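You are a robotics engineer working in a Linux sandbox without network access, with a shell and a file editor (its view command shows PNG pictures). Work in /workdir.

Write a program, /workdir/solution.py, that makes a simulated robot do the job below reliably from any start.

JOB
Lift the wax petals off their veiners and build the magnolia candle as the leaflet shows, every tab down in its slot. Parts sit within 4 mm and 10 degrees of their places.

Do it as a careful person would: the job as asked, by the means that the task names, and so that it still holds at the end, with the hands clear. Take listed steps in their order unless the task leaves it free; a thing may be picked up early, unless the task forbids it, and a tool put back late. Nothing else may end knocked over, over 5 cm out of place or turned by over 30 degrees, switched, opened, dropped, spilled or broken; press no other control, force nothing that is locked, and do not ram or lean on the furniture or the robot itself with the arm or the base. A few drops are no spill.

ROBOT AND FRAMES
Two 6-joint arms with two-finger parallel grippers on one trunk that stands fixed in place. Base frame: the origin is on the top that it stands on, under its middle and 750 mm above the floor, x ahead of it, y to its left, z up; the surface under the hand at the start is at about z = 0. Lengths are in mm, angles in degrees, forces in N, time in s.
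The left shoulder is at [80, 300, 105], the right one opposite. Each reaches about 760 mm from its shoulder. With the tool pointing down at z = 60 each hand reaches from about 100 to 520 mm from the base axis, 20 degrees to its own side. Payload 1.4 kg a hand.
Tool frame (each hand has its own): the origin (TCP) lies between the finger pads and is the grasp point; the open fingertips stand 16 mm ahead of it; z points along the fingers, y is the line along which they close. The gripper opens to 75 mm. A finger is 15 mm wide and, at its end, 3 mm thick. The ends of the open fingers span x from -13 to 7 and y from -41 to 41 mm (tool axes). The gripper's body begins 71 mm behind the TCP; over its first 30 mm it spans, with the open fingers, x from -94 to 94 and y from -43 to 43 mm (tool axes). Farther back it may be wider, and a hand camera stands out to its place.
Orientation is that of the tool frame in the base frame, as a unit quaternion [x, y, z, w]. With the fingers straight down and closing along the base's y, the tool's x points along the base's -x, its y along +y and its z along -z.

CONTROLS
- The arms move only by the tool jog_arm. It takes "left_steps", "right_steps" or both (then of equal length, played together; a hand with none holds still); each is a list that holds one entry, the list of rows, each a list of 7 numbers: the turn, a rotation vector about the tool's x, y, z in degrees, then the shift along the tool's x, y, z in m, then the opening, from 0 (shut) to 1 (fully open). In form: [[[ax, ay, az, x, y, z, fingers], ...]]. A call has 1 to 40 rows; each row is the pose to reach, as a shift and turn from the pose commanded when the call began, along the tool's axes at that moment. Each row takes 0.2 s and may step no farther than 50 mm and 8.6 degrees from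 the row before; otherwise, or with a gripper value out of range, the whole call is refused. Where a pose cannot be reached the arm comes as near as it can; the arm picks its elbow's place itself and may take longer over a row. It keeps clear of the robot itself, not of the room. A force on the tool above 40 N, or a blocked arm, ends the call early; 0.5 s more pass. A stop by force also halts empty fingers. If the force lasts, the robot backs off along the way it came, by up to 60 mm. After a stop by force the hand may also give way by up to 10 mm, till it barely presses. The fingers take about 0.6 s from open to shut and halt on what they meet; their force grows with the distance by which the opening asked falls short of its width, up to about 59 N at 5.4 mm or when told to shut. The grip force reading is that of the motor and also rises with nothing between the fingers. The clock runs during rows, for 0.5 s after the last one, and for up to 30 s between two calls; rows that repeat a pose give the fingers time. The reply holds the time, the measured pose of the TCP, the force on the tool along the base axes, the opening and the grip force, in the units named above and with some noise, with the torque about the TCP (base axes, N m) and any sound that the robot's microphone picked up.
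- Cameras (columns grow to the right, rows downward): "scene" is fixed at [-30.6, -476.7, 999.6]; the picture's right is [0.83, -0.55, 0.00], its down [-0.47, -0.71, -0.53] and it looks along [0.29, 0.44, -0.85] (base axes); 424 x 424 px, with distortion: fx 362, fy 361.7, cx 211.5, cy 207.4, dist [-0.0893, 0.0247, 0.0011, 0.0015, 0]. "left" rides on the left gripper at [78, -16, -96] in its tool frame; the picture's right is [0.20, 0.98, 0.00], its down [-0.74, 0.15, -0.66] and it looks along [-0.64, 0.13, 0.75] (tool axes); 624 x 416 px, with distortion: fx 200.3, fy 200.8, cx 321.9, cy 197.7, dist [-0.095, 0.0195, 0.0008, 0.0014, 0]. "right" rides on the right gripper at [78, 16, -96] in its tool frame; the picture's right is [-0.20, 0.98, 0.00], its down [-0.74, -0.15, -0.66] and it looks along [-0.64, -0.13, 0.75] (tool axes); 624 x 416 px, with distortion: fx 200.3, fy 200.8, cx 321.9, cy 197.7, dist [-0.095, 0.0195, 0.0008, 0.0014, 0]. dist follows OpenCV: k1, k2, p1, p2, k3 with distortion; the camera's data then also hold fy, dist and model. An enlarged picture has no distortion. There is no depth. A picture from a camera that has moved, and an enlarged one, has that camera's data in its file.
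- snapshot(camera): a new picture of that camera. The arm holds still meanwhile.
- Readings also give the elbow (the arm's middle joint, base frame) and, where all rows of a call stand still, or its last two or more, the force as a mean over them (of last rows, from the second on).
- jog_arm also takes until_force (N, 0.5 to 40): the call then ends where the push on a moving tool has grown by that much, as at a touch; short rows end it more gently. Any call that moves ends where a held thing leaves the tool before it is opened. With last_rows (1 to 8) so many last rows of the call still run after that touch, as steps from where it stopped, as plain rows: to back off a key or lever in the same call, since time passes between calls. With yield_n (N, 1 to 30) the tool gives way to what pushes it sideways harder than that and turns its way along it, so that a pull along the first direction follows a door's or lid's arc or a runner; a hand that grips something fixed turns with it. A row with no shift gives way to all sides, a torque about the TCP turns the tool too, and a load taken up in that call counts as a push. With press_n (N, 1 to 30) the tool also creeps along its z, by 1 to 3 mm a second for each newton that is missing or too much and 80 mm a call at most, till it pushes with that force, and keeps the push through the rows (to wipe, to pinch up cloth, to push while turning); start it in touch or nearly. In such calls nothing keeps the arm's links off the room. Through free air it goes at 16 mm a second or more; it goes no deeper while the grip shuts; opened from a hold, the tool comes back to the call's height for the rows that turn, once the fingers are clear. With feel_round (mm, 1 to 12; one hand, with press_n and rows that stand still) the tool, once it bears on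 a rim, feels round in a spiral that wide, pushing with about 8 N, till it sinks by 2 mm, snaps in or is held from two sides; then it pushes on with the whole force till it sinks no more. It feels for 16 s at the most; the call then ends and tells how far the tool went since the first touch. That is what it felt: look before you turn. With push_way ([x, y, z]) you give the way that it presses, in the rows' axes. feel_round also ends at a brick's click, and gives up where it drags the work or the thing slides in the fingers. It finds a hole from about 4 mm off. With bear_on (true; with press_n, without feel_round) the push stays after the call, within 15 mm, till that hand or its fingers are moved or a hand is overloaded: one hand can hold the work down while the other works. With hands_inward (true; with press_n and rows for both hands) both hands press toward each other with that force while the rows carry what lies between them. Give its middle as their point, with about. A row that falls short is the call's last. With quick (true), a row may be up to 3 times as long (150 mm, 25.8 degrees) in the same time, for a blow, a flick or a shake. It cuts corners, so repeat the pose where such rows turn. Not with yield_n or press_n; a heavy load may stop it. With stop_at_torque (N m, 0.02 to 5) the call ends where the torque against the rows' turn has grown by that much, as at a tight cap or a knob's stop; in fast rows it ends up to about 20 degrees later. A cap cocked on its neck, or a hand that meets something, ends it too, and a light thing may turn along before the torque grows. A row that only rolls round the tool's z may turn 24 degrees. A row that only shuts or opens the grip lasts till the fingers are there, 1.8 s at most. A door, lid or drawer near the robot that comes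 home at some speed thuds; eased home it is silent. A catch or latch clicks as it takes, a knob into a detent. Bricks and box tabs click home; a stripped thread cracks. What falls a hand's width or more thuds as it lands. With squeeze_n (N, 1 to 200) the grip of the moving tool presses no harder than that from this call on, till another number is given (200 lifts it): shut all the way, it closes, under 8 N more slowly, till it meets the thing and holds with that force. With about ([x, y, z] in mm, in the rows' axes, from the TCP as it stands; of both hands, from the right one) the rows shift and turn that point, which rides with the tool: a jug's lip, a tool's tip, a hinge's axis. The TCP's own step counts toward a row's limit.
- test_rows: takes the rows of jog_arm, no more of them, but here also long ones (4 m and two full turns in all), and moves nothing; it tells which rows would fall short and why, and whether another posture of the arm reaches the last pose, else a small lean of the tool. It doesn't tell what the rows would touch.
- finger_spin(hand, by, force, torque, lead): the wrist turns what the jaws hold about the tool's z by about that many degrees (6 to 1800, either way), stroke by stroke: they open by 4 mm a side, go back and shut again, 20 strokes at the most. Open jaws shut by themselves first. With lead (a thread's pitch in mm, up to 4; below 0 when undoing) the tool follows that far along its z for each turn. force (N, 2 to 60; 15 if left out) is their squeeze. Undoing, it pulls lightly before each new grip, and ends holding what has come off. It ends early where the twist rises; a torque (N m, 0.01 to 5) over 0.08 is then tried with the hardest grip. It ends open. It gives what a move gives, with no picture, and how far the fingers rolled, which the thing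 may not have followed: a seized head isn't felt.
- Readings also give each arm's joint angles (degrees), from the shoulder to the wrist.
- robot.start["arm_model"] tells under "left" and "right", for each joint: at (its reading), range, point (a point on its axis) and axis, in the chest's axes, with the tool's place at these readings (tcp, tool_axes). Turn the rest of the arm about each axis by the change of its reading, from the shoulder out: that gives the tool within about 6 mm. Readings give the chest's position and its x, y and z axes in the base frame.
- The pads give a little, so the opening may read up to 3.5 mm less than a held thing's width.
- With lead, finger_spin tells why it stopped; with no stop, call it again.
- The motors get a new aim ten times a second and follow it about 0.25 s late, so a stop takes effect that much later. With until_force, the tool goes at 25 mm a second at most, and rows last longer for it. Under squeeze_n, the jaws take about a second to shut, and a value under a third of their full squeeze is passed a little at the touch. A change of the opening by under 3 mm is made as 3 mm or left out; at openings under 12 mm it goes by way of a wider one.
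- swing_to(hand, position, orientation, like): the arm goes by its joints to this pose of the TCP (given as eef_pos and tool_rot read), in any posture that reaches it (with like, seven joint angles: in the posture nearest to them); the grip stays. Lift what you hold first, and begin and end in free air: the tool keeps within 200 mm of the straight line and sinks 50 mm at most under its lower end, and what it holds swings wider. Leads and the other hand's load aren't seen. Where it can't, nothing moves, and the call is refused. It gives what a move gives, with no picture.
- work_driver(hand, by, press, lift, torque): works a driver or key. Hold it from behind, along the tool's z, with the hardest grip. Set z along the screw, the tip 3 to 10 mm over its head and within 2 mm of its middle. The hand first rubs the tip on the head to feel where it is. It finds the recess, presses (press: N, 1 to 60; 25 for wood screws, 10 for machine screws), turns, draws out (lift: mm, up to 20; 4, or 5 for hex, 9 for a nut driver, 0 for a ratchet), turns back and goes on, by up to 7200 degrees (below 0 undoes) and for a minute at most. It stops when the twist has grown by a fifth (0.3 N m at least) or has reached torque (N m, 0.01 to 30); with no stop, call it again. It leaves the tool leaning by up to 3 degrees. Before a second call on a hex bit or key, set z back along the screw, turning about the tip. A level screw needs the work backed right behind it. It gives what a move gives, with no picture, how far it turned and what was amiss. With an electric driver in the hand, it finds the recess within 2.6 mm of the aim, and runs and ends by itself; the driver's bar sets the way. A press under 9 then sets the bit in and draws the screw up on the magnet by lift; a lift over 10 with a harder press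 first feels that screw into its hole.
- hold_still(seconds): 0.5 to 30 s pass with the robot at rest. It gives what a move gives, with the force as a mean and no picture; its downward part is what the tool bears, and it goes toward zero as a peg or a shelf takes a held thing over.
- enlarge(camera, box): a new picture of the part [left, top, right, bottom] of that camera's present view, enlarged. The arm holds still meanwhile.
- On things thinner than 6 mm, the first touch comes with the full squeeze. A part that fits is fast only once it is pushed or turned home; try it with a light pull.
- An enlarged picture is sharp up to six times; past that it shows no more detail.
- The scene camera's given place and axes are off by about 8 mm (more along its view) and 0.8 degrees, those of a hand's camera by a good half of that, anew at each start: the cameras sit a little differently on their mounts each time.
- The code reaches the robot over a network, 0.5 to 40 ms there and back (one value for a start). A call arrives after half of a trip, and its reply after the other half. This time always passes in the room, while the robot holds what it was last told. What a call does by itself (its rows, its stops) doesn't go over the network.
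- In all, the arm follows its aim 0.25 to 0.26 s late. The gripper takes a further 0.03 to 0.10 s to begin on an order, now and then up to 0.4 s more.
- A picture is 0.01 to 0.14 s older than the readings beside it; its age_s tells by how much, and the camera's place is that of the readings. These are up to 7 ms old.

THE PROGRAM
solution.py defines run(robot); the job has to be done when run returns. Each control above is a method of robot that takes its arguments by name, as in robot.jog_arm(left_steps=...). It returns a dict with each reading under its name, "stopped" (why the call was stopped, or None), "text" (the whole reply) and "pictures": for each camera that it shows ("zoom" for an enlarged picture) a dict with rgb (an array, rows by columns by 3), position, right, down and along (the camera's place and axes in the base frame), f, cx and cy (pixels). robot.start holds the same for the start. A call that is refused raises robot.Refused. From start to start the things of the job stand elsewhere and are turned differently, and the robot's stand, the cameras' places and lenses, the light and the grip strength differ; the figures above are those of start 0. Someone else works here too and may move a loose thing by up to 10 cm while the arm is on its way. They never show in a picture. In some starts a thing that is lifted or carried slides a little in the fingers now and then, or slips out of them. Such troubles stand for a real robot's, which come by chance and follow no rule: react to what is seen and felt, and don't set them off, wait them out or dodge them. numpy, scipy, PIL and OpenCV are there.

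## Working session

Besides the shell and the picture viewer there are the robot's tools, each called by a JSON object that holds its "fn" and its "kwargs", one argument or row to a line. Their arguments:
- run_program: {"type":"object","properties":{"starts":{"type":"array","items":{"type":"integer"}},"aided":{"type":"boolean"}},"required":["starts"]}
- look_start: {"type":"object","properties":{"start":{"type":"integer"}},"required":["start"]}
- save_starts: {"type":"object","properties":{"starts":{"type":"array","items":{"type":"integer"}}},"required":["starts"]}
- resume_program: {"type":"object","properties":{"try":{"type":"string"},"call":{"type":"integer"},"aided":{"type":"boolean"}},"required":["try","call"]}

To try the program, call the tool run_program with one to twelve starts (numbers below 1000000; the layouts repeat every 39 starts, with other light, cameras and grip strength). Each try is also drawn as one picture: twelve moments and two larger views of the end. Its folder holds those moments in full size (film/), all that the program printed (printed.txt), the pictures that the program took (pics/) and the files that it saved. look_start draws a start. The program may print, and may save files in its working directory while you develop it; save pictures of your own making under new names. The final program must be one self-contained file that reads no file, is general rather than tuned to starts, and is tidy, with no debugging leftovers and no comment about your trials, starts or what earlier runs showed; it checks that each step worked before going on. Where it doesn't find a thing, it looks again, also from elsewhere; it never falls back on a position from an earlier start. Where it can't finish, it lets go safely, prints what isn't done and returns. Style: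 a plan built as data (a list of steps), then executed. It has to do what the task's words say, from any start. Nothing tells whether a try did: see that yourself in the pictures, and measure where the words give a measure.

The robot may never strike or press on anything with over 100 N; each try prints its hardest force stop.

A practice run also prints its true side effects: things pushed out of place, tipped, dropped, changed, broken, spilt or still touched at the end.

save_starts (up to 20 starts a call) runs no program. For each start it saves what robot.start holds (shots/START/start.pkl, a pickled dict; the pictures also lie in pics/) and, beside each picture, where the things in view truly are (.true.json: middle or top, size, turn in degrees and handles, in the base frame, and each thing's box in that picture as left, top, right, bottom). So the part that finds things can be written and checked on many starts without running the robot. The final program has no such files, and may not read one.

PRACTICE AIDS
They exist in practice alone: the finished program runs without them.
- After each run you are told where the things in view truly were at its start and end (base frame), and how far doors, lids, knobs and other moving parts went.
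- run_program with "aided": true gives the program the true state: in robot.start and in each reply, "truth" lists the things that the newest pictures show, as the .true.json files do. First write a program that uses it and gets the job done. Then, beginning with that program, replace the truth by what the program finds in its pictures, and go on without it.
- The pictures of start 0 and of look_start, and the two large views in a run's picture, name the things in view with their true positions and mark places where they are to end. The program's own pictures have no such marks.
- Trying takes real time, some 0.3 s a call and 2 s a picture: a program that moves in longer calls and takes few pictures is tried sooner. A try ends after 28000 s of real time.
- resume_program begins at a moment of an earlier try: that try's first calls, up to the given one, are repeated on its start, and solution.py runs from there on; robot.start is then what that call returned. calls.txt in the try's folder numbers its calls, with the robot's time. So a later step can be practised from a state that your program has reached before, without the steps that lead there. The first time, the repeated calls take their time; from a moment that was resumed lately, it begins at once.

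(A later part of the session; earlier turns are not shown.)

```bash
cd /workdir && cat parts/h_workshop* 
```

```text
# ---------------------------------------------------------------- knowing the workplace

FOLDED = np.array([0, -25, 100, 84, 0, 0.0])
GOOD_FIT = {WHITE: 0.58, PINK: 0.58, HEART: 0.45}
FINGER_SIGHTINGS = {1: 30, 3: 55, 5: FULL_OPENING}     # the opening to show after so many sightings of the base
BASE_TIERS = ((64, 14), (42, 28), (26, 36))


@dataclass(eq=False)
class Part:
    kind: Kind
    estimate: Estimate          # in the robot's frame while loose, in the flower base's once in a slot
    slot: int = None
    inspected: bool = False

    @property
    def middle(self):
        return apply(self.estimate.pose, self.kind.middle)


class Workplace:
    """What is known of the table, and the ways to learn more. One arm works while the other is folded away."""

    def __init__(self, robot):
        self.arms = [Arm(robot, name) for name in SIDES]
        self.arm, self.room, self.base = self.arms[0], Room(), None
        self.parts, self.sightings, self.overviews, self.blanks = [], [], [], []
        self.searches = self.inspections = 0
        self.parking = {arm: FOLDED for arm in self.arms}
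        self.held = self.grip = None        # the part in hand, and its pose in the tool frame

    def loose(self, kind=None):
        return [part for part in self.parts if part.slot is None and kind in (None, part.kind)]

    def seated(self, kind=None):
        return [part for part in self.parts if part.slot is not None and kind in (None, part.kind)]

    def missing(self, kind):
        return len(SLOTS[kind]) - sum(part.kind is kind for part in self.parts)

    def placed(self, part):
        return part.estimate.pose if part.slot is None else self.base @ part.estimate.pose

    def bodies(self, but=None):
        return [(part.kind.mesh, self.placed(part)) for part in self.parts if part is not but]

    def in_hand(self):
        return [(self.held.kind.mesh, self.arm.tool() @ self.grip.pose)] if self.held else []

    def load(self):
        return apply(self.grip.pose, self.held.kind.mesh.vertices[::3]) if self.held else None

    def obstacles(self, arm, without=(), finished=False):
        """The map for one arm, leaving out some parts, or with the flower as it will be once it is finished."""
        heights = self.room.heights()
        for kind in SLOTS if finished else ():
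            for slot in range(len(SLOTS[kind])):
                stamp(heights, kind, self.base @ standing(kind, slot))
        for radius, height in BASE_TIERS if self.base is not None else ():
            tier = disc(self.base[:3, 3], radius)
            heights[tier] = np.maximum(heights[tier], height)
        for part in self.parts:
            if part not in without:
                stamp(heights, part.kind, self.placed(part))
        other, = (a for a in self.arms if a is not arm)
        elbow, wrist, tool = chain(other.side, self.parking[other])
        for point, radius in ((elbow, 75), (wrist, 75), (tool[:3, 3], 70)):
            heights[disc(point, radius)] = TALL
        return Obstacles(arm, heights)

    def travel(self, q):
        arm = self.arm
        route = self.obstacles(arm).route(q, max(arm.opening, arm.width), self.load()) if margin(q) > 0 else None
        if route is None:
            raise Setback(f"there is no free way for the {arm.name} arm")
        arm.follow(route)

    def reachable(self, arm, tool, opening):
        q = arm.solve(tool)
        return margin(q) > 0 and self.obstacles(arm).route(q, opening, self.load()) is not None

    def park(self):
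        """Folds the working arm, as far to its own side as there is room."""
        arm, obstacles = self.arm, self.obstacles(self.arm)
        postures = FOLDED + np.outer([0, 20, 40], [arm.side, 0, 0, 0, 0, 0])
        free = np.minimum.accumulate(obstacles.in_transit(postures, FULL_OPENING)) > 30
        self.parking[arm] = postures[max(free.sum() - 1, 0)]
        if abs(arm.q - self.parking[arm]).max() > 3:
            self.travel(self.parking[arm])

    def use(self, arm):
        if arm is not self.arm:
            self.park()
            self.arm = arm
            arm.synchronise()       # a stop of the other arm changes this one's commanded pose too

    def fold_arms(self):
        for arm in self.arms:
            arm.synchronise()
            wide_view(arm)
            arm.follow(self.obstacles(arm).lifted(arm.q, 70) + [FOLDED])

    def view(self, target, distances, aside=(0, 0), arms=None):
        """Brings a hand's camera over the target, or that far aside of it, as nearly as can be."""
        options = []
        for arm in [self.arm] if self.held else arms or self.arms:
            q, eyes = self.obstacles(arm).viewpoints(target, distances, FULL_OPENING, self.load())
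            cost = angle_between(eyes - target, np.r_[aside, distances[0]]) / 4 + abs(q - arm.q).max(1) / 100
            cost += 1.5 * (arm is not self.arm) + np.maximum(abs(q[:, 0]) - 60, 0) / 20
            options += [(cost[k], arm, q[k]) for k in np.argsort(cost)[:3]]
        for _, arm, q in sorted(options, key=lambda option: option[0]):
            try:
                self.use(arm)
                arm.opening = 0 if self.held else FULL_OPENING
                return self.travel(q)
            except Setback:
                continue
        raise Setback("no camera can be brought over that place")

    def sight_base(self, expected):
        """Looks for the base from here, first where it is expected; says whether it was seen."""
        arm = self.arm
        for spots in (lambda: expected, lambda: lime_spots(wide_view(arm))[:3]):
            for spot in spots():
                picture = close_view(arm, spot, 80)
                fit = find_base(picture, spot)
                if fit.score > 0.58 and angle_between(fit.pose[:3, 2], UP) < 14 and abs(fit.pose[2, 3]) < 50:
                    self.sightings.append(Sighting(picture, fit, True))
                    self.base = calibrate(self.arms, self.sightings, fit.pose if self.base is None else self.base)
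                    return True
        return False

    def locate_base(self):
        for x, y in itertools.product((320, 230, 400), (80, -80, 240, -240)):
            self.view(np.array([x, y, 0.0]), (330, 400), arms=[self.arms[y < 0]])
            if self.sight_base([]):
                return self.arms.sort(key=lambda arm: -arm.side * self.base[1, 3])
        raise Setback("the flower base is nowhere to be seen")

    def calibrate_arm(self, which):
        """Shows the base to one arm's camera from postures as unlike as can be, and the fingers too."""
        arm, middle = self.arms[which], apply(self.base, BASE_MIDDLE)
        self.use(arm)
        q, eyes = self.obstacles(arm).viewpoints(middle, (170, 230, 300, 400), FULL_OPENING)
        usable = (angle_between(eyes - middle, UP) < 50) & (abs(q[:, 0]) < 88)
        q, appeal = q[usable], -norm(eyes - middle)[usable] / 6
        novelty, seen = -norm(q[:, 3:] - [60, 0, 0]), 0
        for attempt in range(14):
            posture = q[(novelty + appeal).argmax()]
            unlike = norm((q - posture) * [2, 1.5, 1.5, 1.5, 1, 0.4])
            novelty = np.minimum(novelty, unlike) if attempt else unlike
            try:
                self.travel(posture)
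            except Setback:
                continue
            if self.sight_base([apply(self.base, BASE_MIDDLE)]):
                seen += 1
                if seen in FINGER_SIGHTINGS:
                    self.sight_fingers(FINGER_SIGHTINGS[seen])
            if seen == 8:
                break
        if seen < 4:
            raise Setback(f"the {arm.name} arm has seen too little of the flower base")
        self.room = Room()
        for picture in self.overviews:
            self.room.carve(picture, bare_table(picture))

    def sight_fingers(self, opening):
        arm = self.arm
        arm.set_fingers(opening)
        picture = close_view(arm, apply(arm.tool(), [0, 0, -5]), 50)
        fit = find_fingers(picture)
        if fit.score > 0.5:
            self.sightings.append(Sighting(picture, fit, False))
            self.base = calibrate(self.arms, self.sightings, self.base)
        self.overviews.append(wide_view(arm))
        arm.opening = FULL_OPENING

    def survey(self, which):
        """Maps one arm's half of the table, working outward from the base."""
        arm, (x, y) = self.arms[which], self.base[:2, 3]
        self.room.seen[disc((x, y), 72)] = 0
        for row, across in enumerate(a for a in np.arange(-400, 401, 160) * arm.side if (y + a) * arm.side > -50):
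            for along in (-140, 120)[::(-1) ** row]:
                self.scan(np.array([x + along, y + across, 0]), arms=[arm])

    def search(self, kind):
        """Looks the table over again, from other places each time, until no part of this kind is missing."""
        self.blanks, self.searches = [], self.searches + 1
        aside = rot("z", 137 * self.searches)[:2, 0] * 70
        targets = list(self.base[:3, 3] + grid([-150, 0, 130], np.arange(-480, 481, 160), [0]))
        while targets and self.missing(kind):
            here = self.arm.tool()[:3, 3]
            self.scan(targets.pop(int(norm(np.array(targets) - here).argmin())), aside)

    def scan(self, target, aside=(0, 0), arms=None):
        """Maps what shows round a target, and looks closely at each patch of colour that isn't accounted for."""
        try:
            self.view(target, (280, 340), aside, arms)
        except Setback:
            return
        picture = wide_view(self.arm)
        self.room.carve(picture, bare_table(picture))
        eye, spots = picture.camera[:3, 3], colour_spots(picture)
        for kind, place in sorted(spots, key=lambda spot: list(SLOTS).index(spot[0])):
            kinds = [k for k in {kind, WHITE if kind is PINK else kind} if self.missing(k)]
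            alike = [(kind.mesh, self.placed(part)) for part in self.parts if part.kind is kind]
            known = picture.lookup(cover_of(picture, alike), place) < 1000
            tried = sum(norm(blank - place) < 25 for blank in self.blanks)
            on_table = (self.room.seen[disc(place, 60)] == 0).mean() > 0.15
            if kinds and on_table and not known and tried < 2 and angle_between(eye - place, UP) < 42:
                if not self.identify(kinds, place):
                    self.blanks.append(place)

    def fits_near(self, kind, place, pictures, others):
        """The best fit of a part on the table there and, close to the flower, of one that has fallen on it."""
        floors = (0, 18, 36) if norm(place[:2] - self.base[:2, 3]) < 100 else (0,)
        return [find_part(kind, place, pictures, others, floor) for floor in floors]

    def identify(self, kinds, place):
        picture = close_view(self.arm, place, 60)
        self.room.carve(picture, bare_table(picture))
        fits = [Part(kind, fit) for kind in kinds for fit in self.fits_near(kind, place, [picture], self.bodies())]
        part = max(fits, key=lambda part: part.estimate.score)
        apart = all(norm(apply(self.placed(p), p.kind.middle) - part.middle) > 16 for p in self.parts)
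        if part.estimate.score > GOOD_FIT[part.kind] and part.middle[2] < 75 and apart:
            self.parts.append(part)
            self.room.seen = np.minimum(self.room.seen, room_under(part.kind, part.estimate.pose))
            return True
        return False

    def measure(self, part, degrees, mm, least):
        """Fits a loose part anew from here, allowing for that much error. Where it was, it may be partly hidden."""
        kind, prior = part.kind, part.estimate.loosened(degrees, mm, part.kind.middle)
        picture = close_view(self.arm, apply(prior.pose, kind.mesh.vertices), 14)
        fit = track(picture, kind.whole, prior, cover_of(picture, self.bodies(part)), search_steps(mm))
        as_expected = norm(apply(fit.pose, kind.middle) - part.middle) < 2 + mm
        if fit.score < (least if as_expected else GOOD_FIT[kind] - 0.1):
            raise Setback(f"the {kind.name} isn't where it was")
        part.estimate = fit

    def inspect(self, part, twice):
        """Looks down on a loose part, for its pose and the room round it; forgets it if it isn't there."""
        kind, place, others, pictures = part.kind, part.middle, self.bodies(part), []
        for aside in ((0, 0), rot("z", 137 * self.inspections)[:2, 0] * 110):
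            self.view(place, (170, 220, 290), aside)
            pictures.insert(0, close_view(self.arm, place, 75))
            self.room.carve(pictures[0], bare_table(pictures[0]))
            covers = [cover_of(picture, others) for picture in pictures]
            fits = [refit(kind, part.estimate.loosened(3, 3, kind.middle), pictures, covers, search_steps(3)),
                    *self.fits_near(kind, place, pictures, others)]
            part.estimate = max(fits, key=lambda fit: fit.score)
            if part.estimate.score < 0.3 or part.estimate.score > GOOD_FIT[kind] + 0.1 and not twice:
                break
        self.inspections += 1
        if part.estimate.score < GOOD_FIT[kind] - 0.08:
            self.parts.remove(part)
            return self.scan(place)
        self.room.seen = np.minimum(self.room.seen, room_under(kind, part.estimate.pose))
        part.inspected = True


def search_steps(mm):
    """Reaches for tracking something that may be about that far from where it is expected."""
    return (6, 5, 4, 2.5, 1.5, 0.8, 0.6, 0.6) if mm > 2 else (3, 2.5, 1.5, 0.8, 0.6, 0.6)
```

```bash
cd /workdir && sed -n 1,290p parts/i_building* 
```

```text
# ---------------------------------------------------------------- handling the parts

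SQUEEZE = 12.0
HOVER = 28.0
FLOWER_SHADOW = 215.0       # how far from its middle the finished flower can get in the hand's way
TOOL = np.eye(4)


def seating_error(kind, slot, T):
    """How far a part at T on the base stands above its seat, and lies off it in mm and in degrees."""
    error = inv(standing(kind, slot)) @ T
    turn = angle_between(error[:3, 2], UP) if kind is HEART else np.degrees(norm(to_twist(error)[:3]))
    foot, middle = (apply(error, point) - point for point in (kind.foot, kind.middle))
    return foot[2], norm(middle), turn


def sits_well(part):
    height, shift, turn = seating_error(part.kind, part.slot, part.estimate.pose)
    return part.estimate.score > 0.3 and height < 2 and shift < 3.5 and turn < 7


def grasping_pose(kind, T, grasp, height=0.0):
    """The tool that far short of its grasp on a part at T, its fingertips clear of the table."""
    floor = min(apply(T, kind.mesh.vertices)[:, 2].min(), 3)
    tool = raised(T @ grasp.pose, above_table(T @ grasp.pose, grasp, floor))
    return tool @ pose(at=-height * UP) if grasp.endwise else raised(tool, height)


@dataclass(eq=False)
class Reach:
    """A way to take a part or, with a stroke, to push it along the table."""
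    cost: float
    part: Part
    arm: Arm
    grasp: Grasp
    stroke: np.ndarray = None


class Chooser(Workplace):
    """Decides which part to take next, and how."""

    def __init__(self, robot):
        super().__init__(robot)
        self.planner = None
        self.failures = []      # (the part's place, arm, tool pose) of each reach that came to nothing

    def taken(self, kind):
        return frozenset(part.slot for part in self.seated(kind))

    def resting_places(self, kind):
        """Poses in which a part could be set down, on open table within reach."""
        heights = self.obstacles(self.arm).heights
        heights[disc(self.base[:3, 3], 90)] = TALL
        room = open_room(heights)
        spots, appeal = [], np.minimum(room, 70) - norm(CELL_CENTRES - self.base[:2, 3]) / 10
        appeal[(room < 48) | (CELL_CENTRES[..., 0] < 130)] = -np.inf
        while len(spots) < 12 and appeal.max() > -np.inf:
            spots.append(np.r_[CELL_CENTRES.reshape(-1, 2)[appeal.argmax()], 0])
            appeal[disc(spots[-1], 70)] = -np.inf
        R = np.concatenate([rot("z", np.arange(0, 360, 30 if tilt else 360)) @ rot("y", tilt) for tilt in kind.rest_tilts])
        return np.concatenate([resting(kind, R, spot) for spot in spots])

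    def replan(self, kind):
        self.planner = Planner(kind, self.base, self.resting_places(kind),
                               {arm: self.obstacles(arm, finished=True) for arm in self.arms},
                               {arm: self.obstacles(arm, self.seated()) for arm in self.arms})

    def failures_at(self, part):
        place = apply(self.placed(part), part.kind.middle)
        return [(arm, tool) for spot, arm, tool in self.failures if norm(spot - place) < 25]

    def on_flower(self, part):
        return part.slot is None and norm(part.middle[:2] - self.base[:2, 3]) < 75 and part.middle[2] > 16

    def rating(self, reach):
        """A reach's cost: more for a change of arms and for likeness to those that failed, less if it frees the flower."""
        tool = self.placed(reach.part) @ reach.grasp.pose
        cost = reach.cost + 0.3 * (reach.arm is not self.arm) - 8 * self.on_flower(reach.part)
        for arm, failed in self.failures_at(reach.part):
            change = inv(failed) @ tool
            same_spot = norm(apply(change, FINGER_TIP * UP) - FINGER_TIP * UP) < 12 and abs(change[1, 1]) > 0.9
            same_posture = arm is reach.arm and np.trace(change[:3, :3]) > 2.8
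            cost += 0.3 + 1.5 * same_spot + 1.5 * same_posture
        return cost

    def grasp_costs(self, part, poses, finished=False):
        """By arm, grasp and pose: the cost of that grasp on the part, were it at that pose, and the turn that gives it."""
        maps = [self.obstacles(arm, [part], finished) for arm in self.arms]
        table = np.array([[table_cost(m, part.kind, poses, grasp) for grasp in GRASPS[part.kind]] for m in maps])
        return table[:, :, 0], table[:, :, 1].astype(int)

    def hemmed_in(self, part):
        """Whether a loose part would be hard to take once the flower stands."""
        if norm(part.middle - self.base[:3, 3]) > FLOWER_SHADOW:
            return False
        own = [[grasp.cost] for grasp in GRASPS[part.kind]]
        now, later = ((self.grasp_costs(part, part.estimate.pose[None], finished)[0] + own).min()
                      for finished in (False, True))
        return later > max(1.5, min(now + 0.7, 20))

    def drawings(self, kind):
        """Ways to take a part out of its slot, if one sits badly or is better stood in another."""
        planner, taken = self.planner, self.taken(kind)
        cost, slot, costs = planner.restanding(taken)
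        for part in self.seated(kind):
            if not sits_well(part):
                cost, slot = -np.inf, part.slot
                costs = planner.work[taken - {slot}][..., slot] + planner.taking
        if not cost < planner.adding(taken) - 0.01:
            return []
        part = next(part for part in self.seated(kind) if part.slot == slot)
        return [Reach(costs[a, g], part, arm,
                      grasp.turned(SPINS[kind][slot_cost(planner.flower_maps[arm], kind, self.base, grasp)[1][slot]]))
                for a, arm in enumerate(self.arms) for g, grasp in enumerate(GRASPS[kind])]

    def takings(self, part, onward):
        costs, spins = (table[..., 0] for table in self.grasp_costs(part, part.estimate.pose[None]))
        return [Reach(costs[a, g] + onward[a, g], part, arm, grasp.turned(SPINS[part.kind][spins[a, g]]))
                for a, arm in enumerate(self.arms) for g, grasp in enumerate(GRASPS[part.kind])]

    def pushings(self, part, onward):
        """Ways to push a part to where it is easier to take, or at least has more room."""
        T, reaches = part.estimate.pose, []
        afterwards = (self.grasp_costs(part, pose(at=SHOVES) @ T)[0] + onward[..., None]).min((0, 1))
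        for arm in self.arms:
            obstacles = self.obstacles(arm, [part])
            costs, starts, strokes = pushes(obstacles, part.kind, T)
            costs += PUSHING.cost + np.minimum(afterwards, onward.min() + 12)
            costs += np.maximum(60 - open_room(obstacles.heights)[cells(part.middle + SHOVES)], 0) / 25
            reaches += [Reach(cost, part, arm, PUSHING.turned(inv(T) @ start), stroke)
                        for cost, start, stroke in zip(costs, starts, strokes)]
        return reaches

    def choose(self, kind, parts):
        """The cheapest reach, for one of these loose parts or for a seated one, to which there is a free way."""
        self.replan(kind)
        onward = self.planner.taking + np.minimum(self.planner.values(self.taken(kind))[0], 400)
        reaches = [] if any(map(self.on_flower, parts)) else self.drawings(kind)
        if not reaches:
            reaches = [reach for part in parts for reach in self.takings(part, onward)]
            if any(map(self.on_flower, parts)) or min(map(self.rating, reaches), default=0) > onward.min() + PUSHING.cost:
                reaches += [reach for part in parts for reach in self.pushings(part, onward)]
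        for reach in sorted((reach for reach in reaches if reach.cost < np.inf), key=self.rating)[:25]:
            hover = grasping_pose(kind, self.placed(reach.part), reach.grasp, HOVER)
            if self.reachable(reach.arm, hover, reach.grasp.opening):
                return reach
        for part in parts:
            part.inspected = False
        raise Setback(f"no {kind.name} can be taken")


class Builder(Chooser):
    """Takes parts, carries them and seats them."""

    def __init__(self, robot):
        super().__init__(robot)
        self.grasp = None                   # the one meant for the part in hand
        self.flower = self.target = None    # the base as the hand sees it, and the seat aimed at on it
        self.missed = []                    # places that the part in hand didn't get to
        self.base_in_doubt = False

    def take_stock(self, kind):
        """Makes sure that every part of a kind is found, and that the loose ones have been looked at closely."""
        for _ in range(3):
            if self.missing(kind):
                self.search(kind)
            for part in [part for part in self.loose(kind) if not part.inspected]:
                self.inspect(part, twice=bool(self.failures_at(part)))
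            for part in list(filter(self.on_flower, self.loose(kind))):
                self.assign_slot(part)
            if not self.missing(kind) and all(part.inspected for part in self.loose(kind)):
                return

    def assign_slot(self, part):
        """Takes a part that was found on the flower for seated, if its tab is in a free slot."""
        kind, T = part.kind, inv(self.base) @ part.estimate.pose
        for slot in set(range(len(SLOTS[kind]))) - self.taken(kind):
            height, shift, turn = seating_error(kind, slot, T)
            if height < 9 and shift < 12 and turn < 15:
                part.slot, part.estimate.pose, part.inspected = slot, T, False
                return self.review([part])

    def fetch(self, kind, parts):
        """Takes a part in hand, or only pushes one to where it can be taken."""
        reach = self.choose(kind, parts)
        part, T = reach.part, self.placed(reach.part)
        self.failures.append((apply(T, kind.middle), reach.arm, T @ reach.grasp.pose))
        self.use(reach.arm)
        if part.slot is not None:
            self.draw_out(part, reach.grasp)
        elif reach.stroke is None:
            self.approach(part, reach.grasp)
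            self.close_on(part, reach.grasp, part.estimate.pose)
        else:
            self.approach(part, reach.grasp)
            return self.push(part, reach.stroke)
        self.failures.pop()

    def approach(self, part, grasp):
        """Lowers the open fingers to their place at a loose part, measuring it anew on the way."""
        arm = self.arm
        tool = lambda height: grasping_pose(part.kind, part.estimate.pose, grasp, height)
        arm.opening, part.inspected = grasp.opening, False
        self.travel(arm.solve(tool(HOVER)))
        self.measure(part, 2, 3, 0.28)
        arm.move(TOOL, tool(9))
        arm.expect(TOOL, tool(9), 8)
        arm.settle(TOOL, tool(9), [3, 3, 3, 2, 2, 3], tries=2)
        self.measure(part, 0.4, 0.9, 0.1)
        arm.move(TOOL, tool(0))
        arm.expect(TOOL, tool(0), 8)
        arm.settle(TOOL, tool(0), [2, 2, 2, 1.2, 1.2, 0.7], tries=4)
        arm.expect(TOOL, tool(0), 3.5)

    def push(self, part, stroke):
        arm = self.arm
        path = pose(at=np.outer([0.25, 0.5, 0.75, 1, 1 - 5 / norm(stroke)], stroke)) @ arm.tool()
        for tool in path:
            arm.move(TOOL, tool, pace=4)
            arm.expect(TOOL, tool, 8)
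        part.estimate.pose = pose(at=stroke - 10 * unit(stroke)) @ part.estimate.pose
        self.rise(pace=7)

    def draw_out(self, part, grasp):
        arm = self.arm
        arm.opening, self.flower = grasp.width + 7, guess(self.base, 1, 2.5, BASE_MIDDLE)
        self.travel(arm.solve(raised(self.placed(part) @ grasp.pose, HOVER)))
        for height in (12, 4, 0):
            self.see_flower(apply(self.flower.pose @ part.estimate.pose, part.kind.mesh.vertices))
            goal = raised(self.flower.pose @ part.estimate.pose @ grasp.pose, height)
            arm.move(TOOL, goal)
            arm.settle(TOOL, goal, [1.5, 1.5, 1.5, 0.7, 0.7, 1])
        self.close_on(part, grasp, self.flower.pose @ part.estimate.pose)

    def close_on(self, part, grasp, T):
        """Shuts the fingers on a part at T, lifts it and measures how it is held."""
        arm = self.arm
        self.grasp, self.grip = grasp, guess(inv(arm.tool()) @ T, 2, 1.5, part.kind.middle)
        arm.set_fingers(0, squeeze_n=SQUEEZE)
        if self.slipped() or not -5 < arm.width - grasp.width < (3 if grasp.for_slots else 7):
            raise Setback(f"the fingers missed the {part.kind.name}")
        self.parts.remove(part)
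        self.held, self.missed = part, []
        arm.follow(self.obstacles(arm).lifted(arm.q, HOVER, self.load()), pace=7)
        self.see_held(close_view(arm, apply(arm.tool(), self.load()), 14), part.kind.mesh, 6, self.bodies())

    def slipped(self):
        return self.arm.width < 0.45 * self.grasp.width

    def see_held(self, picture, mesh, degrees, others):
        """Measures the held part, which should have moved between the pads by no more than about that much."""
        arm, kind = self.arm, self.held.kind
        if self.slipped():
            raise Setback(f"the {kind.name} has slipped from the fingers")
        cover, best = cover_for(kind, picture, others), None
        for swing, slack in [(0, degrees)] + [(swing, 10) for swing in (0, -14, 14, -28, 28, -45, 45)]:
            prior = Estimate(pose(rot("y", swing), [0, 0, 10]) @ pose(at=[0, 0, -10]) @ self.grip.pose, self.grip.cov)
            prior = prior.loosened([slack / 2, slack, slack / 2], slack / 3, inv(prior.pose)[:3, 3])
            fit = track(picture, [(mesh, TOOL)], Estimate(arm.tool() @ prior.pose, prior.cov), cover, search_steps(slack))
            best = fit if best is None or fit.score > max(best.score + 0.12, 0.45) else best
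            if best.score > 0.6:
                break
        if best.score < 0.3:
            raise Setback(f"the {kind.name} can't be made out between the fingers")
        self.grip = Estimate(inv(arm.tool()) @ best.pose, best.cov, best.score)

    def crowns(self, but=None):
        return [(part.kind.crown, self.flower.pose @ part.estimate.pose) for part in self.seated() if part is not but]

    def see_flower(self, also):
        """Measures the base by its own edges and by the parts in it, in a picture that also shows these points."""
        arm, flower = self.arm, self.flower
        rim = apply(flower.pose, rot("z", np.arange(0, 360, 45))[:, :, 0] * 50 + BASE_MIDDLE)
        picture = close_view(arm, np.r_[rim, also], 8)
        others = [(part.kind.crown, flower.pose @ part.estimate.pose) for part in self.seated() if not sits_well(part)]
        fit = track(picture, self.flower_body(), flower.loosened(0.4, 1, BASE_MIDDLE),
                    cover_of(picture, others + self.in_hand()), search_steps(3 * (flower.score == 0)))
        if fit.score < 0.25:
            self.base_in_doubt = True
            raise Setback("the flower can't be made out")
        self.flower = fit
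        self.shift_base(fit.pose, 0.1 * (fit.score > 0.4))
        return picture

    def flower_body(self):
        return BASE_BODY + [(part.kind.crown, part.estimate.pose) for part in self.seated() if sits_well(part)]

    def shift_base(self, T, share):
```

```bash
cd /workdir && sed -n 290,560p parts/i_building*; cat exp/harness.py 
```

```text
    def shift_base(self, T, share):
        """The base stands loose: takes it to have gone that share of the way along the table to T."""
        change = inv(self.base) @ T
        shift = apply(change, BASE_MIDDLE) * [1, 1, 0]
        self.base = self.base @ pose(rot("z", share * heading(change)), share * shift)

    def refind_base(self):
        """Looks for the flower from above, as it may have been moved."""
        middle, body = apply(self.base, BASE_MIDDLE), self.flower_body()
        for aside in ((-40, 0), (0, 90), (0, -90)):
            self.view(middle, (240, 300), aside)
            for spot in [middle] + lime_spots(wide_view(self.arm))[:3]:
                picture = close_view(self.arm, spot, 110)
                cover = cover_of(picture, self.in_hand())
                starts = [guess(self.base, 1, 2.5, BASE_MIDDLE)]
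                starts += [guess(T, 2, 3, BASE_MIDDLE) for T in find_base(picture, spot).pose @ FIFTHS]
                fit = max((track(picture, body, start, cover, search_steps(3)) for start in starts),
                          key=lambda fit: fit.score - abs(heading(inv(self.base) @ fit.pose)) / 2000)
                if fit.score > 0.45:
                    self.shift_base(fit.pose, 1)
                    return self.replan(self.planner.kind)

    def deliver(self, for_slots=True):
        """Takes the held part to the best place to which there is a free way: a slot, or the table."""
        arm, kind = self.arm, self.held.kind
        for_slots = for_slots and self.grasp.for_slots and len(self.missed) < 4
        grasp = replace(self.grasp, pose=inv(self.grip.pose), width=arm.width, give=8, for_slots=for_slots)
        for slot, goal in self.planner.destinations(arm, grasp, self.taken(kind), self.missed):
            if self.reachable(arm, raised(goal @ grasp.pose, HOVER), arm.width):
                self.missed.append(apply(goal, kind.middle))
                return self.set_down(goal, grasp) if slot is None else self.insert(slot, goal)
        raise Setback(f"there is nowhere to put the {kind.name} as it is held")

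    def set_down(self, goal, grasp):
        arm, kind = self.arm, self.held.kind
        tool = raised(goal @ grasp.pose, max(1.0, above_table(goal @ grasp.pose, grasp)))
        self.travel(arm.solve(raised(goal @ grasp.pose, HOVER)))
        arm.move(TOOL, tool, pace=6)
        arm.settle(TOOL, tool, [3, 3, 3, 3, 3, 0.8], tries=3)
        self.let_go(grasp.opening, guess(goal, 8, 4, kind.middle), None)
        if grasp.endwise:
            arm.move(TOOL, tool @ WITHDRAWN, pace=4)
        self.rise(pace=7)

    def let_go(self, opening, estimate, slot):
        part, self.held = self.held, None
        part.estimate, part.slot = estimate, slot
        self.parts.append(part)
        self.arm.set_fingers(opening)

    def rise(self, pace):
        arm = self.arm
        arm.follow(self.obstacles(arm).lifted(arm.q, HOVER, self.load()), pace)

    def foot(self):
        """The end of the held part's tab, in the tool frame."""
        return self.grip.pose @ pose(at=self.held.kind.foot)

    def over_mouth(self, height, outward=0.0):
        return self.flower.pose @ self.target @ pose(at=self.held.kind.foot + [outward, 0, SLOT_DEPTH + height])

    def height(self):
        """Of the tab's end over the slot's mouth."""
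        return (inv(self.over_mouth(0)) @ self.arm.tool() @ self.foot())[2, 3]

    def look(self, mesh):
        picture = self.see_flower(apply(self.arm.tool(), self.load()))
        self.see_held(picture, mesh, 2, self.crowns())
        return picture

    def tab_shows(self, picture):
        """Whether the end of the held part's tab is in sight, as it can't be in a slot."""
        kind, T = self.held.kind, self.arm.tool() @ self.grip.pose
        end = apply(T, kind.foot + grid([0], [-3, 0, 3], [1, 2.5]))
        end = end[picture.lookup(cover_of(picture, self.crowns() + [(kind.crown, T)]), end) > 1000]
        return len(end) > 3 and picture.lookup(likeness(picture, kind), end).mean() > 0.5

    def insert(self, slot, seat):
        """Lines the tab up over the slot by sight, enters it, pushes it to the bottom and lets go."""
        arm, part = self.arm, self.held
        self.flower, self.target = guess(self.base, 1, 2.5, BASE_MIDDLE), inv(self.planner.base) @ seat
        q = arm.solve(raised(self.base @ self.target @ inv(self.grip.pose), HOVER))
        self.travel(([q] + self.obstacles(arm).lifted(q, 40 * bool(self.seated()), self.load()))[-1])
        for height in (16, 4)[not self.seated():]:
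            self.look(part.kind.mesh)
            arm.move(self.foot(), self.over_mouth(height))
        if not any(self.enter(outward) for outward in (0, 0.8, -0.8)):
            raise Setback(f"the {part.kind.name} didn't enter its slot")
        self.push_home()
        self.let_go(arm.width + 6, Estimate(inv(self.flower.pose) @ arm.tool() @ self.grip.pose, self.grip.cov), slot)
        self.rise(pace=7)
        if self.check_seated([part]):
            self.review([part])

    def enter(self, outward):
        """Lines the tab up and lowers it by the shoulder alone, which keeps it on course; says whether it went in."""
        arm, kind, tolerance = self.arm, self.held.kind, np.array([1.5, 1.5, 2, 0.45, 0.45, 1.2])
        for attempt in range(5):
            self.look(kind.mesh)
            rate = arm.rates(self.foot())[3:, 1]
            start = pose(at=rate * np.clip(self.height(), 2.5, 5) / rate[2]) @ self.over_mouth(0, outward)
            if (abs(arm.miss(self.foot(), start)) <= tolerance * (1.3 + 0.2 * attempt)).all():
                break
            arm.settle(self.foot(), start, tolerance)
        arm.follow([arm.q - np.eye(6)[1] * (self.height() + 4) / rate[2]], pace=3, rest=1)
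        self.look(kind.crown)
        if -2.8 < self.height() < -0.6:
            arm.move(self.foot(), self.over_mouth(-6), pace=3)
            self.look(kind.crown)
        if self.height() > -2.8:
            arm.move(self.foot(), self.over_mouth(4, outward), pace=4)
            return False
        return True

    def push_home(self):
        kind = self.held.kind
        for beyond, left in ((1, 1), (1.5, 1.2), (2.5, 1.8), (3.5, 2.5)):
            self.arm.move(self.foot(), self.over_mouth(-SLOT_DEPTH - beyond), pace=3)
            picture = self.look(kind.crown)
            if self.height() < left - SLOT_DEPTH:
                if self.tab_shows(picture):
                    raise Setback(f"the {kind.name} has gone down beside its slot")
                return
        raise Setback(f"the {kind.name} won't go down in its slot")

    def check_seated(self, parts):
        """Measures how these parts stand on the base; returns those that aren't seen to sit well."""
        picture = self.see_flower(np.concatenate([apply(self.flower.pose @ part.estimate.pose, part.kind.mesh.vertices)
                                                  for part in parts]))
        for part in parts:
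            kind, cover = part.kind, cover_of(picture, self.crowns(part))
            priors = [guess(self.flower.pose @ standing(kind, part.slot), 1.5, 0.7, kind.foot),
                      guess(self.flower.pose @ part.estimate.pose, 5, 2.5, kind.foot)]
            near, far = (track(picture, [(kind.crown, TOOL)], prior, cover, search_steps(3)) for prior in priors)
            fit = far if far.score > max(near.score + 0.12, 0.45) else near
            part.estimate = Estimate(inv(self.flower.pose) @ fit.pose, fit.cov, fit.score)
            if sits_well(part):
                part.estimate.pose = standing(kind, part.slot)
        return [part for part in parts if not sits_well(part)]

    def review(self, parts):
        """Looks at seated parts from several sides until each is seen to sit well; forgets those that are gone."""
        best = {part: Estimate(part.estimate.pose, part.estimate.cov) for part in parts}
        for aside in ((-60, 0), (0, 90), (0, -90)):
            self.view(apply(self.base, BASE_MIDDLE), (200, 250, 300), aside)
            self.flower = guess(self.base, 1, 2.5, BASE_MIDDLE)
            parts = self.check_seated(parts)
            best = {part: max(best[part], part.estimate, key=lambda fit: fit.score) for part in parts}
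            if not parts:
                return
        for part in parts:
            part.estimate = best[part]
            if part.estimate.score < 0.3:
                self.parts.remove(part)

    def seat(self, kind, count):
        """Moves parts of this kind until that many of them sit well in their slots."""
        for _ in range(8):
            if not self.held:
                if len(self.seated(kind)) >= count and all(map(sits_well, self.seated(kind))):
                    return
                self.take_stock(kind)
                self.fetch(kind, self.loose(kind))
            if self.held:
                self.deliver(for_slots=self.held.kind is kind)
        raise Setback(f"the {kind.name} is still not seated")

    def make_room(self, kind):
        """Moves the parts of a kind that the flower would hem in out into the open, or the last white one to a slot."""
        for _ in range(8):
            if not self.held:
                self.take_stock(kind)
                parts = list(filter(self.hemmed_in, self.loose(kind)))
                if not parts:
                    return
                self.fetch(kind, parts)
            if self.held:
                self.deliver(for_slots=self.held.kind is WHITE and not any(map(self.hemmed_in, self.loose())))

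    def check_layers(self, *kinds):
        """Looks the flower over, and seats anew what has come out of place."""
        if not self.held:
            self.review(self.seated())
        for kind in sorted(kinds, key=lambda kind: not (self.held and self.held.kind is kind)):
            self.seat(kind, len(SLOTS[kind]))

    def back_off(self):
        """After a setback: gives up a hold that has failed, and takes the hand up into free air."""
        arm = self.arm
        if self.held:
            arm.set_fingers(0)
            self.held = None if self.slipped() else self.held
        if not self.held and arm.opening == 0:
            arm.set_fingers(self.grasp.opening)
        self.rise(pace=10)
        if self.base_in_doubt:
            self.base_in_doubt = False
            self.refind_base()

    def clear_hands(self):
        if self.held:
            self.deliver(for_slots=False)
        self.park()


# ---------------------------------------------------------------- the plan

@dataclass
class Step:
    name: str
    action: object
    arguments: tuple = ()
    tries: int = 3
    needed: bool = True


def seating_steps(kind):
    total = len(SLOTS[kind])
    return [Step(f"seat {kind.name} {count} of {total}", Builder.seat, (kind, count), tries=16)
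            for count in range(1, total + 1)]


PLAN = [
    Step("fold the arms out of the way", Builder.fold_arms),
    Step("find the flower base", Builder.locate_base),
    Step("calibrate the nearer arm", Builder.calibrate_arm, (0,)),
    Step("calibrate the farther arm", Builder.calibrate_arm, (1,)),
    Step("survey the farther arm's side", Builder.survey, (1,)),
    Step("survey the nearer arm's side", Builder.survey, (0,)),
    *(Step(f"move any {kind.name} out of the flower's way", Builder.make_room, (kind,), tries=5, needed=False)
      for kind in (PINK, HEART, WHITE)),
    *seating_steps(WHITE),
    Step("check the white petals", Builder.check_layers, (WHITE,), tries=8),
    *seating_steps(HEART),
    *seating_steps(PINK),
    Step("check the whole flower", Builder.check_layers, (WHITE, HEART, PINK), tries=8),
    Step("take the hands clear", Builder.clear_hands),
]


def carry_out(builder, step):
    """Tries a step until it works; says whether it did."""
    for attempt in range(step.tries):
        try:
            if attempt:
                builder.back_off()
            step.action(builder, *step.arguments)
            return True
        except Setback as setback:
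            print(f"{step.name}: {setback}")
    return False


def run(robot):
    builder = Builder(robot)
    for done, step in enumerate(PLAN):
        if carry_out(builder, step):
            continue
        carry_out(builder, Step("back off", Builder.back_off))
        if step.needed:
            carry_out(builder, PLAN[-1])
            print("Not done: " + "; ".join(step.name for step in PLAN[done:-1]))
            return
    print("The magnolia candle is built.")


# ================================================================ practice harness
import time, pickle, traceback, builtins
np.set_printoptions(precision=2, suppress=True, linewidth=200)
LIMIT=1100
RESUME=None
class _S: f=None; calls=0; t=0; n=0; last=None; b=None; depth=0; truth=None; pics=0; shots=[]; keep=[]
def log(*a):
    if _S.f is None: _S.f=open("log.txt","w")
    _S.f.write("[%d %.0fs] "%(_S.calls,_S.t)+" "*_S.depth+" ".join("%.2f"%x if isinstance(x,(float,np.floating)) else str(x) for x in a)+"\n");_S.f.flush()
def print(*a): log("PRINT",*a); builtins.print(*a)
class _Robot:
    def __init__(s,r): s.r=r;s.start=r.start;s.Refused=r.Refused
    def __getattr__(s,name):
        def call(**k):
            _S.calls+=1
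            if _S.calls>LIMIT: raise RuntimeError('call limit')
            r=getattr(s.r,name)(**k);_S.pics+=name in("snapshot","enlarge")
            if "time_s" in r: _S.t=r["time_s"];_S.last=r
            if r.get("truth"): _S.truth=r["truth"]
            if r.get("stopped"): log("STOPPED",name,r["stopped"])
            for line in r.get("text","").split("\n"):
                if any(w in line for w in("sound","thud","click","crack","short by","heard")): log("TEXT",line[:200])
            return r
        return call
def _att(T): return "yaw %.0f tilt %.1f roll %.1f"%(np.degrees(np.arctan2(-T[0,1],T[1,1])),np.degrees(np.arctan2(-T[2,0],T[2,2])),np.degrees(np.arcsin(np.clip(T[2,1],-1,1))))
def _g(G): return "%s phi %.0f side %.0f at %s"%("B" if G[0,0]>0 else "A",np.degrees(np.arctan2(G[0,2],-G[2,2])),np.degrees(np.arcsin(G[1,2])),apply(G,[0,0,FINGER_TIP]))
def _truth(kind,T):
    ts=[t for t in _S.truth or [] if kind.name in t["name"]]
    if not ts: return ""
    t=min(ts,key=lambda t:norm(np.array(t["centre"])-T[:3,3]));return "true %s yaw %s tilt %s"%(t["centre"],t["yaw"],t["tilt"])
def _wrap(cls,name,before=None,after=None):
    f=getattr(cls,name)
    def g(s,*a,**k):
        if before: log(name,*before(s,*a,**k))
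        _S.depth+=1
        try: r=f(s,*a,**k)
        finally: _S.depth-=1
        if after: log(name,"->",*after(s,r,*a,**k))
        return r
    setattr(cls,name,g)
_track=track
def track(picture,body,prior,cover,*a,**k):
    fit=_track(picture,body,prior,cover,*a,**k)
    if getattr(picture,"fits",None) is None: picture.call=_S.calls;picture.fits={};_flush();_S.shots.append(picture)
    key=body[0][0]
    if key not in picture.fits or fit.score>picture.fits[key][0].score or key in(WHITE.crown,PINK.crown): picture.fits[key]=(fit,body,cover,prior)
    return fit
def _flush():
    if _S.f is None: return _S.shots.clear()
    for p in _S.shots:
        rec=dict(q=p.q,offsets=p.arm.offsets,mount=p.arm.mount,way=p.way,command=p.command,arm=p.arm.name,camera=p.camera,tool=p.arm.tool(p.q),width=p.width,focal=p.focal,centre=p.centre,balance=p.arm.balance,jpg=cv2.imencode(".jpg",p.rgb[:,:,::-1],[1,97,cv2.IMWRITE_JPEG_SAMPLING_FACTOR,cv2.IMWRITE_JPEG_SAMPLING_FACTOR_444])[1],call=p.call,fits=[])
        for fit,body,cover,prior in p.fits.values():
            names=[("base" if m is BASE else next((k.name+(" crown" if m is k.crown else "") for k in SLOTS if m in(k.mesh,k.crown)),"fingers"),P) for m,P in body]
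            rec["fits"].append(dict(body=names,pose=fit.pose,score=fit.score,prior=(prior.pose,prior.cov),uv=np.float32(p.project(apply(fit.pose,visible_outline(p,body,fit.pose,cover)[0])))))
        with open("shots.pkl","ab") as f: pickle.dump(rec,f)
    _S.shots.clear()
def _force(s): return np.array(_S.last[s.arm.name+"_wrist_force"])
_wrap(Builder,"sight_base",after=lambda s,r,e:(s.arm.name,r,s.arm.q.round(),s.base[:2,3] if r else "",heading(s.base) if r else "",s.arm.offsets))
_wrap(Builder,"scan",before=lambda s,t,*a,**k:(t,))
_wrap(Builder,"identify",after=lambda s,r,k,p:(p,)+((s.parts[-1].kind.name,s.parts[-1].estimate.score,s.parts[-1].estimate.pose[:3,3],_att(s.parts[-1].estimate.pose)) if r else ("no",)))
_wrap(Builder,"inspect",after=lambda s,r,p,**k:(s.arm.name,p.kind.name,p in s.parts,p.estimate.score,p.estimate.pose[:3,3],_att(p.estimate.pose),"low",apply(p.estimate.pose,p.kind.mesh.vertices)[:,2].min(),_truth(p.kind,p.estimate.pose)))
_wrap(Builder,"choose",after=lambda s,r,k,ps:(k.name,r.part.slot,r.part.estimate.pose[:3,3],r.arm.name,_g(r.grasp.pose),"" if r.grasp.for_slots else "TAB" if r.stroke is None else "PUSH %s"%r.stroke,"cost %.1f left %.1f"%(s.rating(r),s.planner.to_finish[s.taken(k)])))
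_wrap(Builder,"refind_base",before=lambda s:(s.base[:2,3],heading(s.base)),after=lambda s,r:(s.base[:2,3],heading(s.base)))
_wrap(Builder,"measure",after=lambda s,r,p,*a:(p.estimate.score,p.estimate.pose[:3,3],_att(p.estimate.pose),"low",apply(p.estimate.pose,p.kind.mesh.vertices)[:,2].min()))
_wrap(Builder,"close_on",before=lambda s,p,g,T:(s.arm.q.round(),_g(inv(T)@s.arm.tool()),"F",_force(s)))
_wrap(Builder,"see_held",after=lambda s,r,*a:(s.grip.score,"w",s.arm.width,_g(inv(s.grip.pose)),*((lambda T:("foot",apply(T,s.held.kind.foot),_att(T)))(inv(_S.flower.pose@SLOTS[s.held.kind][_S.slot])@s.arm.tool()@s.grip.pose) if _S.slot is not None else ()),"F",_force(s)))
def _fl(s,r,*a): _S.flower=s.flower;return (s.flower.score,to_twist(inv(s.base)@s.flower.pose)*np.r_[[57.3]*3,1,1,1])
_wrap(Builder,"see_flower",after=_fl)
def _ins(s,slot,seat): _S.slot=slot;return (slot,s.held.kind.name,s.arm.name,_g(inv(s.grip.pose)))
_wrap(Builder,"enter",after=lambda s,r,o:(r,o))
_wrap(Builder,"review",before=lambda s,ps:(len(ps),))
_S.slot=None
_wrap(Builder,"insert",before=_ins)
def _fe(s,k): _S.slot=None;_save(s);return (k.name,"cpu %.0f pics %d"%(time.process_time(),_S.pics))
_wrap(Builder,"take_stock",before=_fe)
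_wrap(Builder,"set_down",before=lambda s,goal,g:(goal[:3,3],_att(goal)))
_sw=seating_error
def seating_error(k,s,T):
    e=_sw(k,s,T)
    if e[1]>1e-6: _S.err[k,s]=np.array(e)
    return e
_S.err={}
_wrap(Builder,"check_seated",after=lambda s,r,ps:[x for p in ps for x in(p.kind.name[:5],p.slot,p.estimate.score,_S.err.get((p.kind,p.slot)),"BAD" if p in r else "ok",_truth(p.kind,s.placed(p)) if len(ps)==1 else "|")])
_wrap(Builder,"back_off",before=lambda s:(s.arm.width,))
_wrap(Arm,"settle",after=lambda s,r,f,g,*a,**k:(s.miss(f,g),))
_S.way={}
_rd=Arm.read
def _read(s,r):
    q=getattr(s,"q",None);_rd(s,r)
    if q is not None:
        w=_S.way.setdefault(s.name,np.zeros(6));w[:]=np.clip(w+s.q-q,-.5,.5)
Arm.read=_read
_pi=Picture.__init__
def _pinit(s,arm,data):
    _pi(s,arm,data)
    s.way=_S.way.get(arm.name,np.zeros(6)).copy();s.command=arm.command
Picture.__init__=_pinit
import io,copy,zlib,base64
_IDS={id(k):("kind",i) for i,k in enumerate(SLOTS)};_IDS.update({id(g):("grasp",i,j) for i,k in enumerate(SLOTS) for j,g in enumerate(GRASPS[k])})
def _plain(x):
    if id(x) in _IDS: return ("ID",_IDS[id(x)])
    if isinstance(x,Arm): return ("ARM",x.name)
    if isinstance(x,(Part,Estimate,Grasp)): return ("OBJ",type(x).__name__,{k:_plain(v) for k,v in vars(x).items()})
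    if isinstance(x,(list,tuple)): return ("SEQ",type(x).__name__,[_plain(v) for v in x])
    return ("RAW",x)
def _save(b):
    st=dict(call=_S.calls,step=_S.step,arms=[{k:v for k,v in vars(a).items() if k not in("robot","lens")} for a in b.arms],lens=[dict(a.lens,rgb=None) for a in b.arms],seen=b.room.seen,parking=[b.parking[a] for a in b.arms],rest={k:_plain(getattr(b,k)) for k in("arm","base","parts","blanks","searches","inspections","failures","grasp")})
    with open("states.pkl","ab") as f: pickle.dump((_S.calls,zlib.compress(pickle.dumps(st))),f)
def _load(robot,blob):
    st=pickle.loads(zlib.decompress(base64.b64decode(blob)));b=Builder.__new__(Builder);b.arms=[]
    for d,l in zip(st["arms"],st["lens"]):
        a=Arm.__new__(Arm);vars(a).update(d);a.robot=robot;a.in_step=True;a.lens=dict(l,rgb=np.zeros((416,624,3),np.uint8));b.arms.append(a)
    def real(x):
        if x[0]=="ID": k=list(SLOTS)[x[1][1]];return k if x[1][0]=="kind" else GRASPS[k][min(x[1][2],len(GRASPS[k])-1)]
        if x[0]=="ARM": return next(a for a in b.arms if a.name==x[1])
        if x[0]=="OBJ": c=globals()[x[1]];o=c.__new__(c);vars(o).update({k:real(v) for k,v in x[2].items()});return o
        if x[0]=="SEQ": return getattr(builtins,x[1])(real(v) for v in x[2])
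        return x[1]
    ini=Arm.__init__;arms=b.arms;Arm.__init__=lambda s,*a:None;Builder.__init__(b,robot);Arm.__init__=ini;b.arms=arms
    vars(b).update({k:real(v) for k,v in st["rest"].items()});b.failures=[f for f in b.failures if not isinstance(f[2],Grasp)];b.room.seen=st["seen"];b.parking=dict(zip(b.arms,st["parking"]));_S.calls=st["call"]
    return b,st["step"]
_co=carry_out
def carry_out(b,step):
    _S.step=step.name;return _co(b,step)
def _resumed(robot):
    global Builder,LIMIT
    def off(e):
        b=_load(robot,e[0])[0];q=[a.q for a in b.arms]
        for a in b.arms: a.read(robot.start)
        return sum(abs(a.q-p).sum() for a,p in zip(b.arms,q))
    blob,LIMIT=min(RESUME,key=off)
    b,name=_load(robot,blob);del PLAN[:[s.name for s in PLAN].index(name)];b.arm.read(robot.hold_still(seconds=.5));_S.b=b;hook(b);cls=Builder
    class Builder(cls):
        def __new__(c,*a): return b
    _run(robot)
def hook(b): pass
_run=run
def run(robot):
    try: (_resumed if RESUME else _run)(_Robot(robot))
    except Exception: log(traceback.format_exc());builtins.print(traceback.format_exc()[-600:])
    _flush();log("END cpu %.0f pics %d"%(time.process_time(),_S.pics))
```

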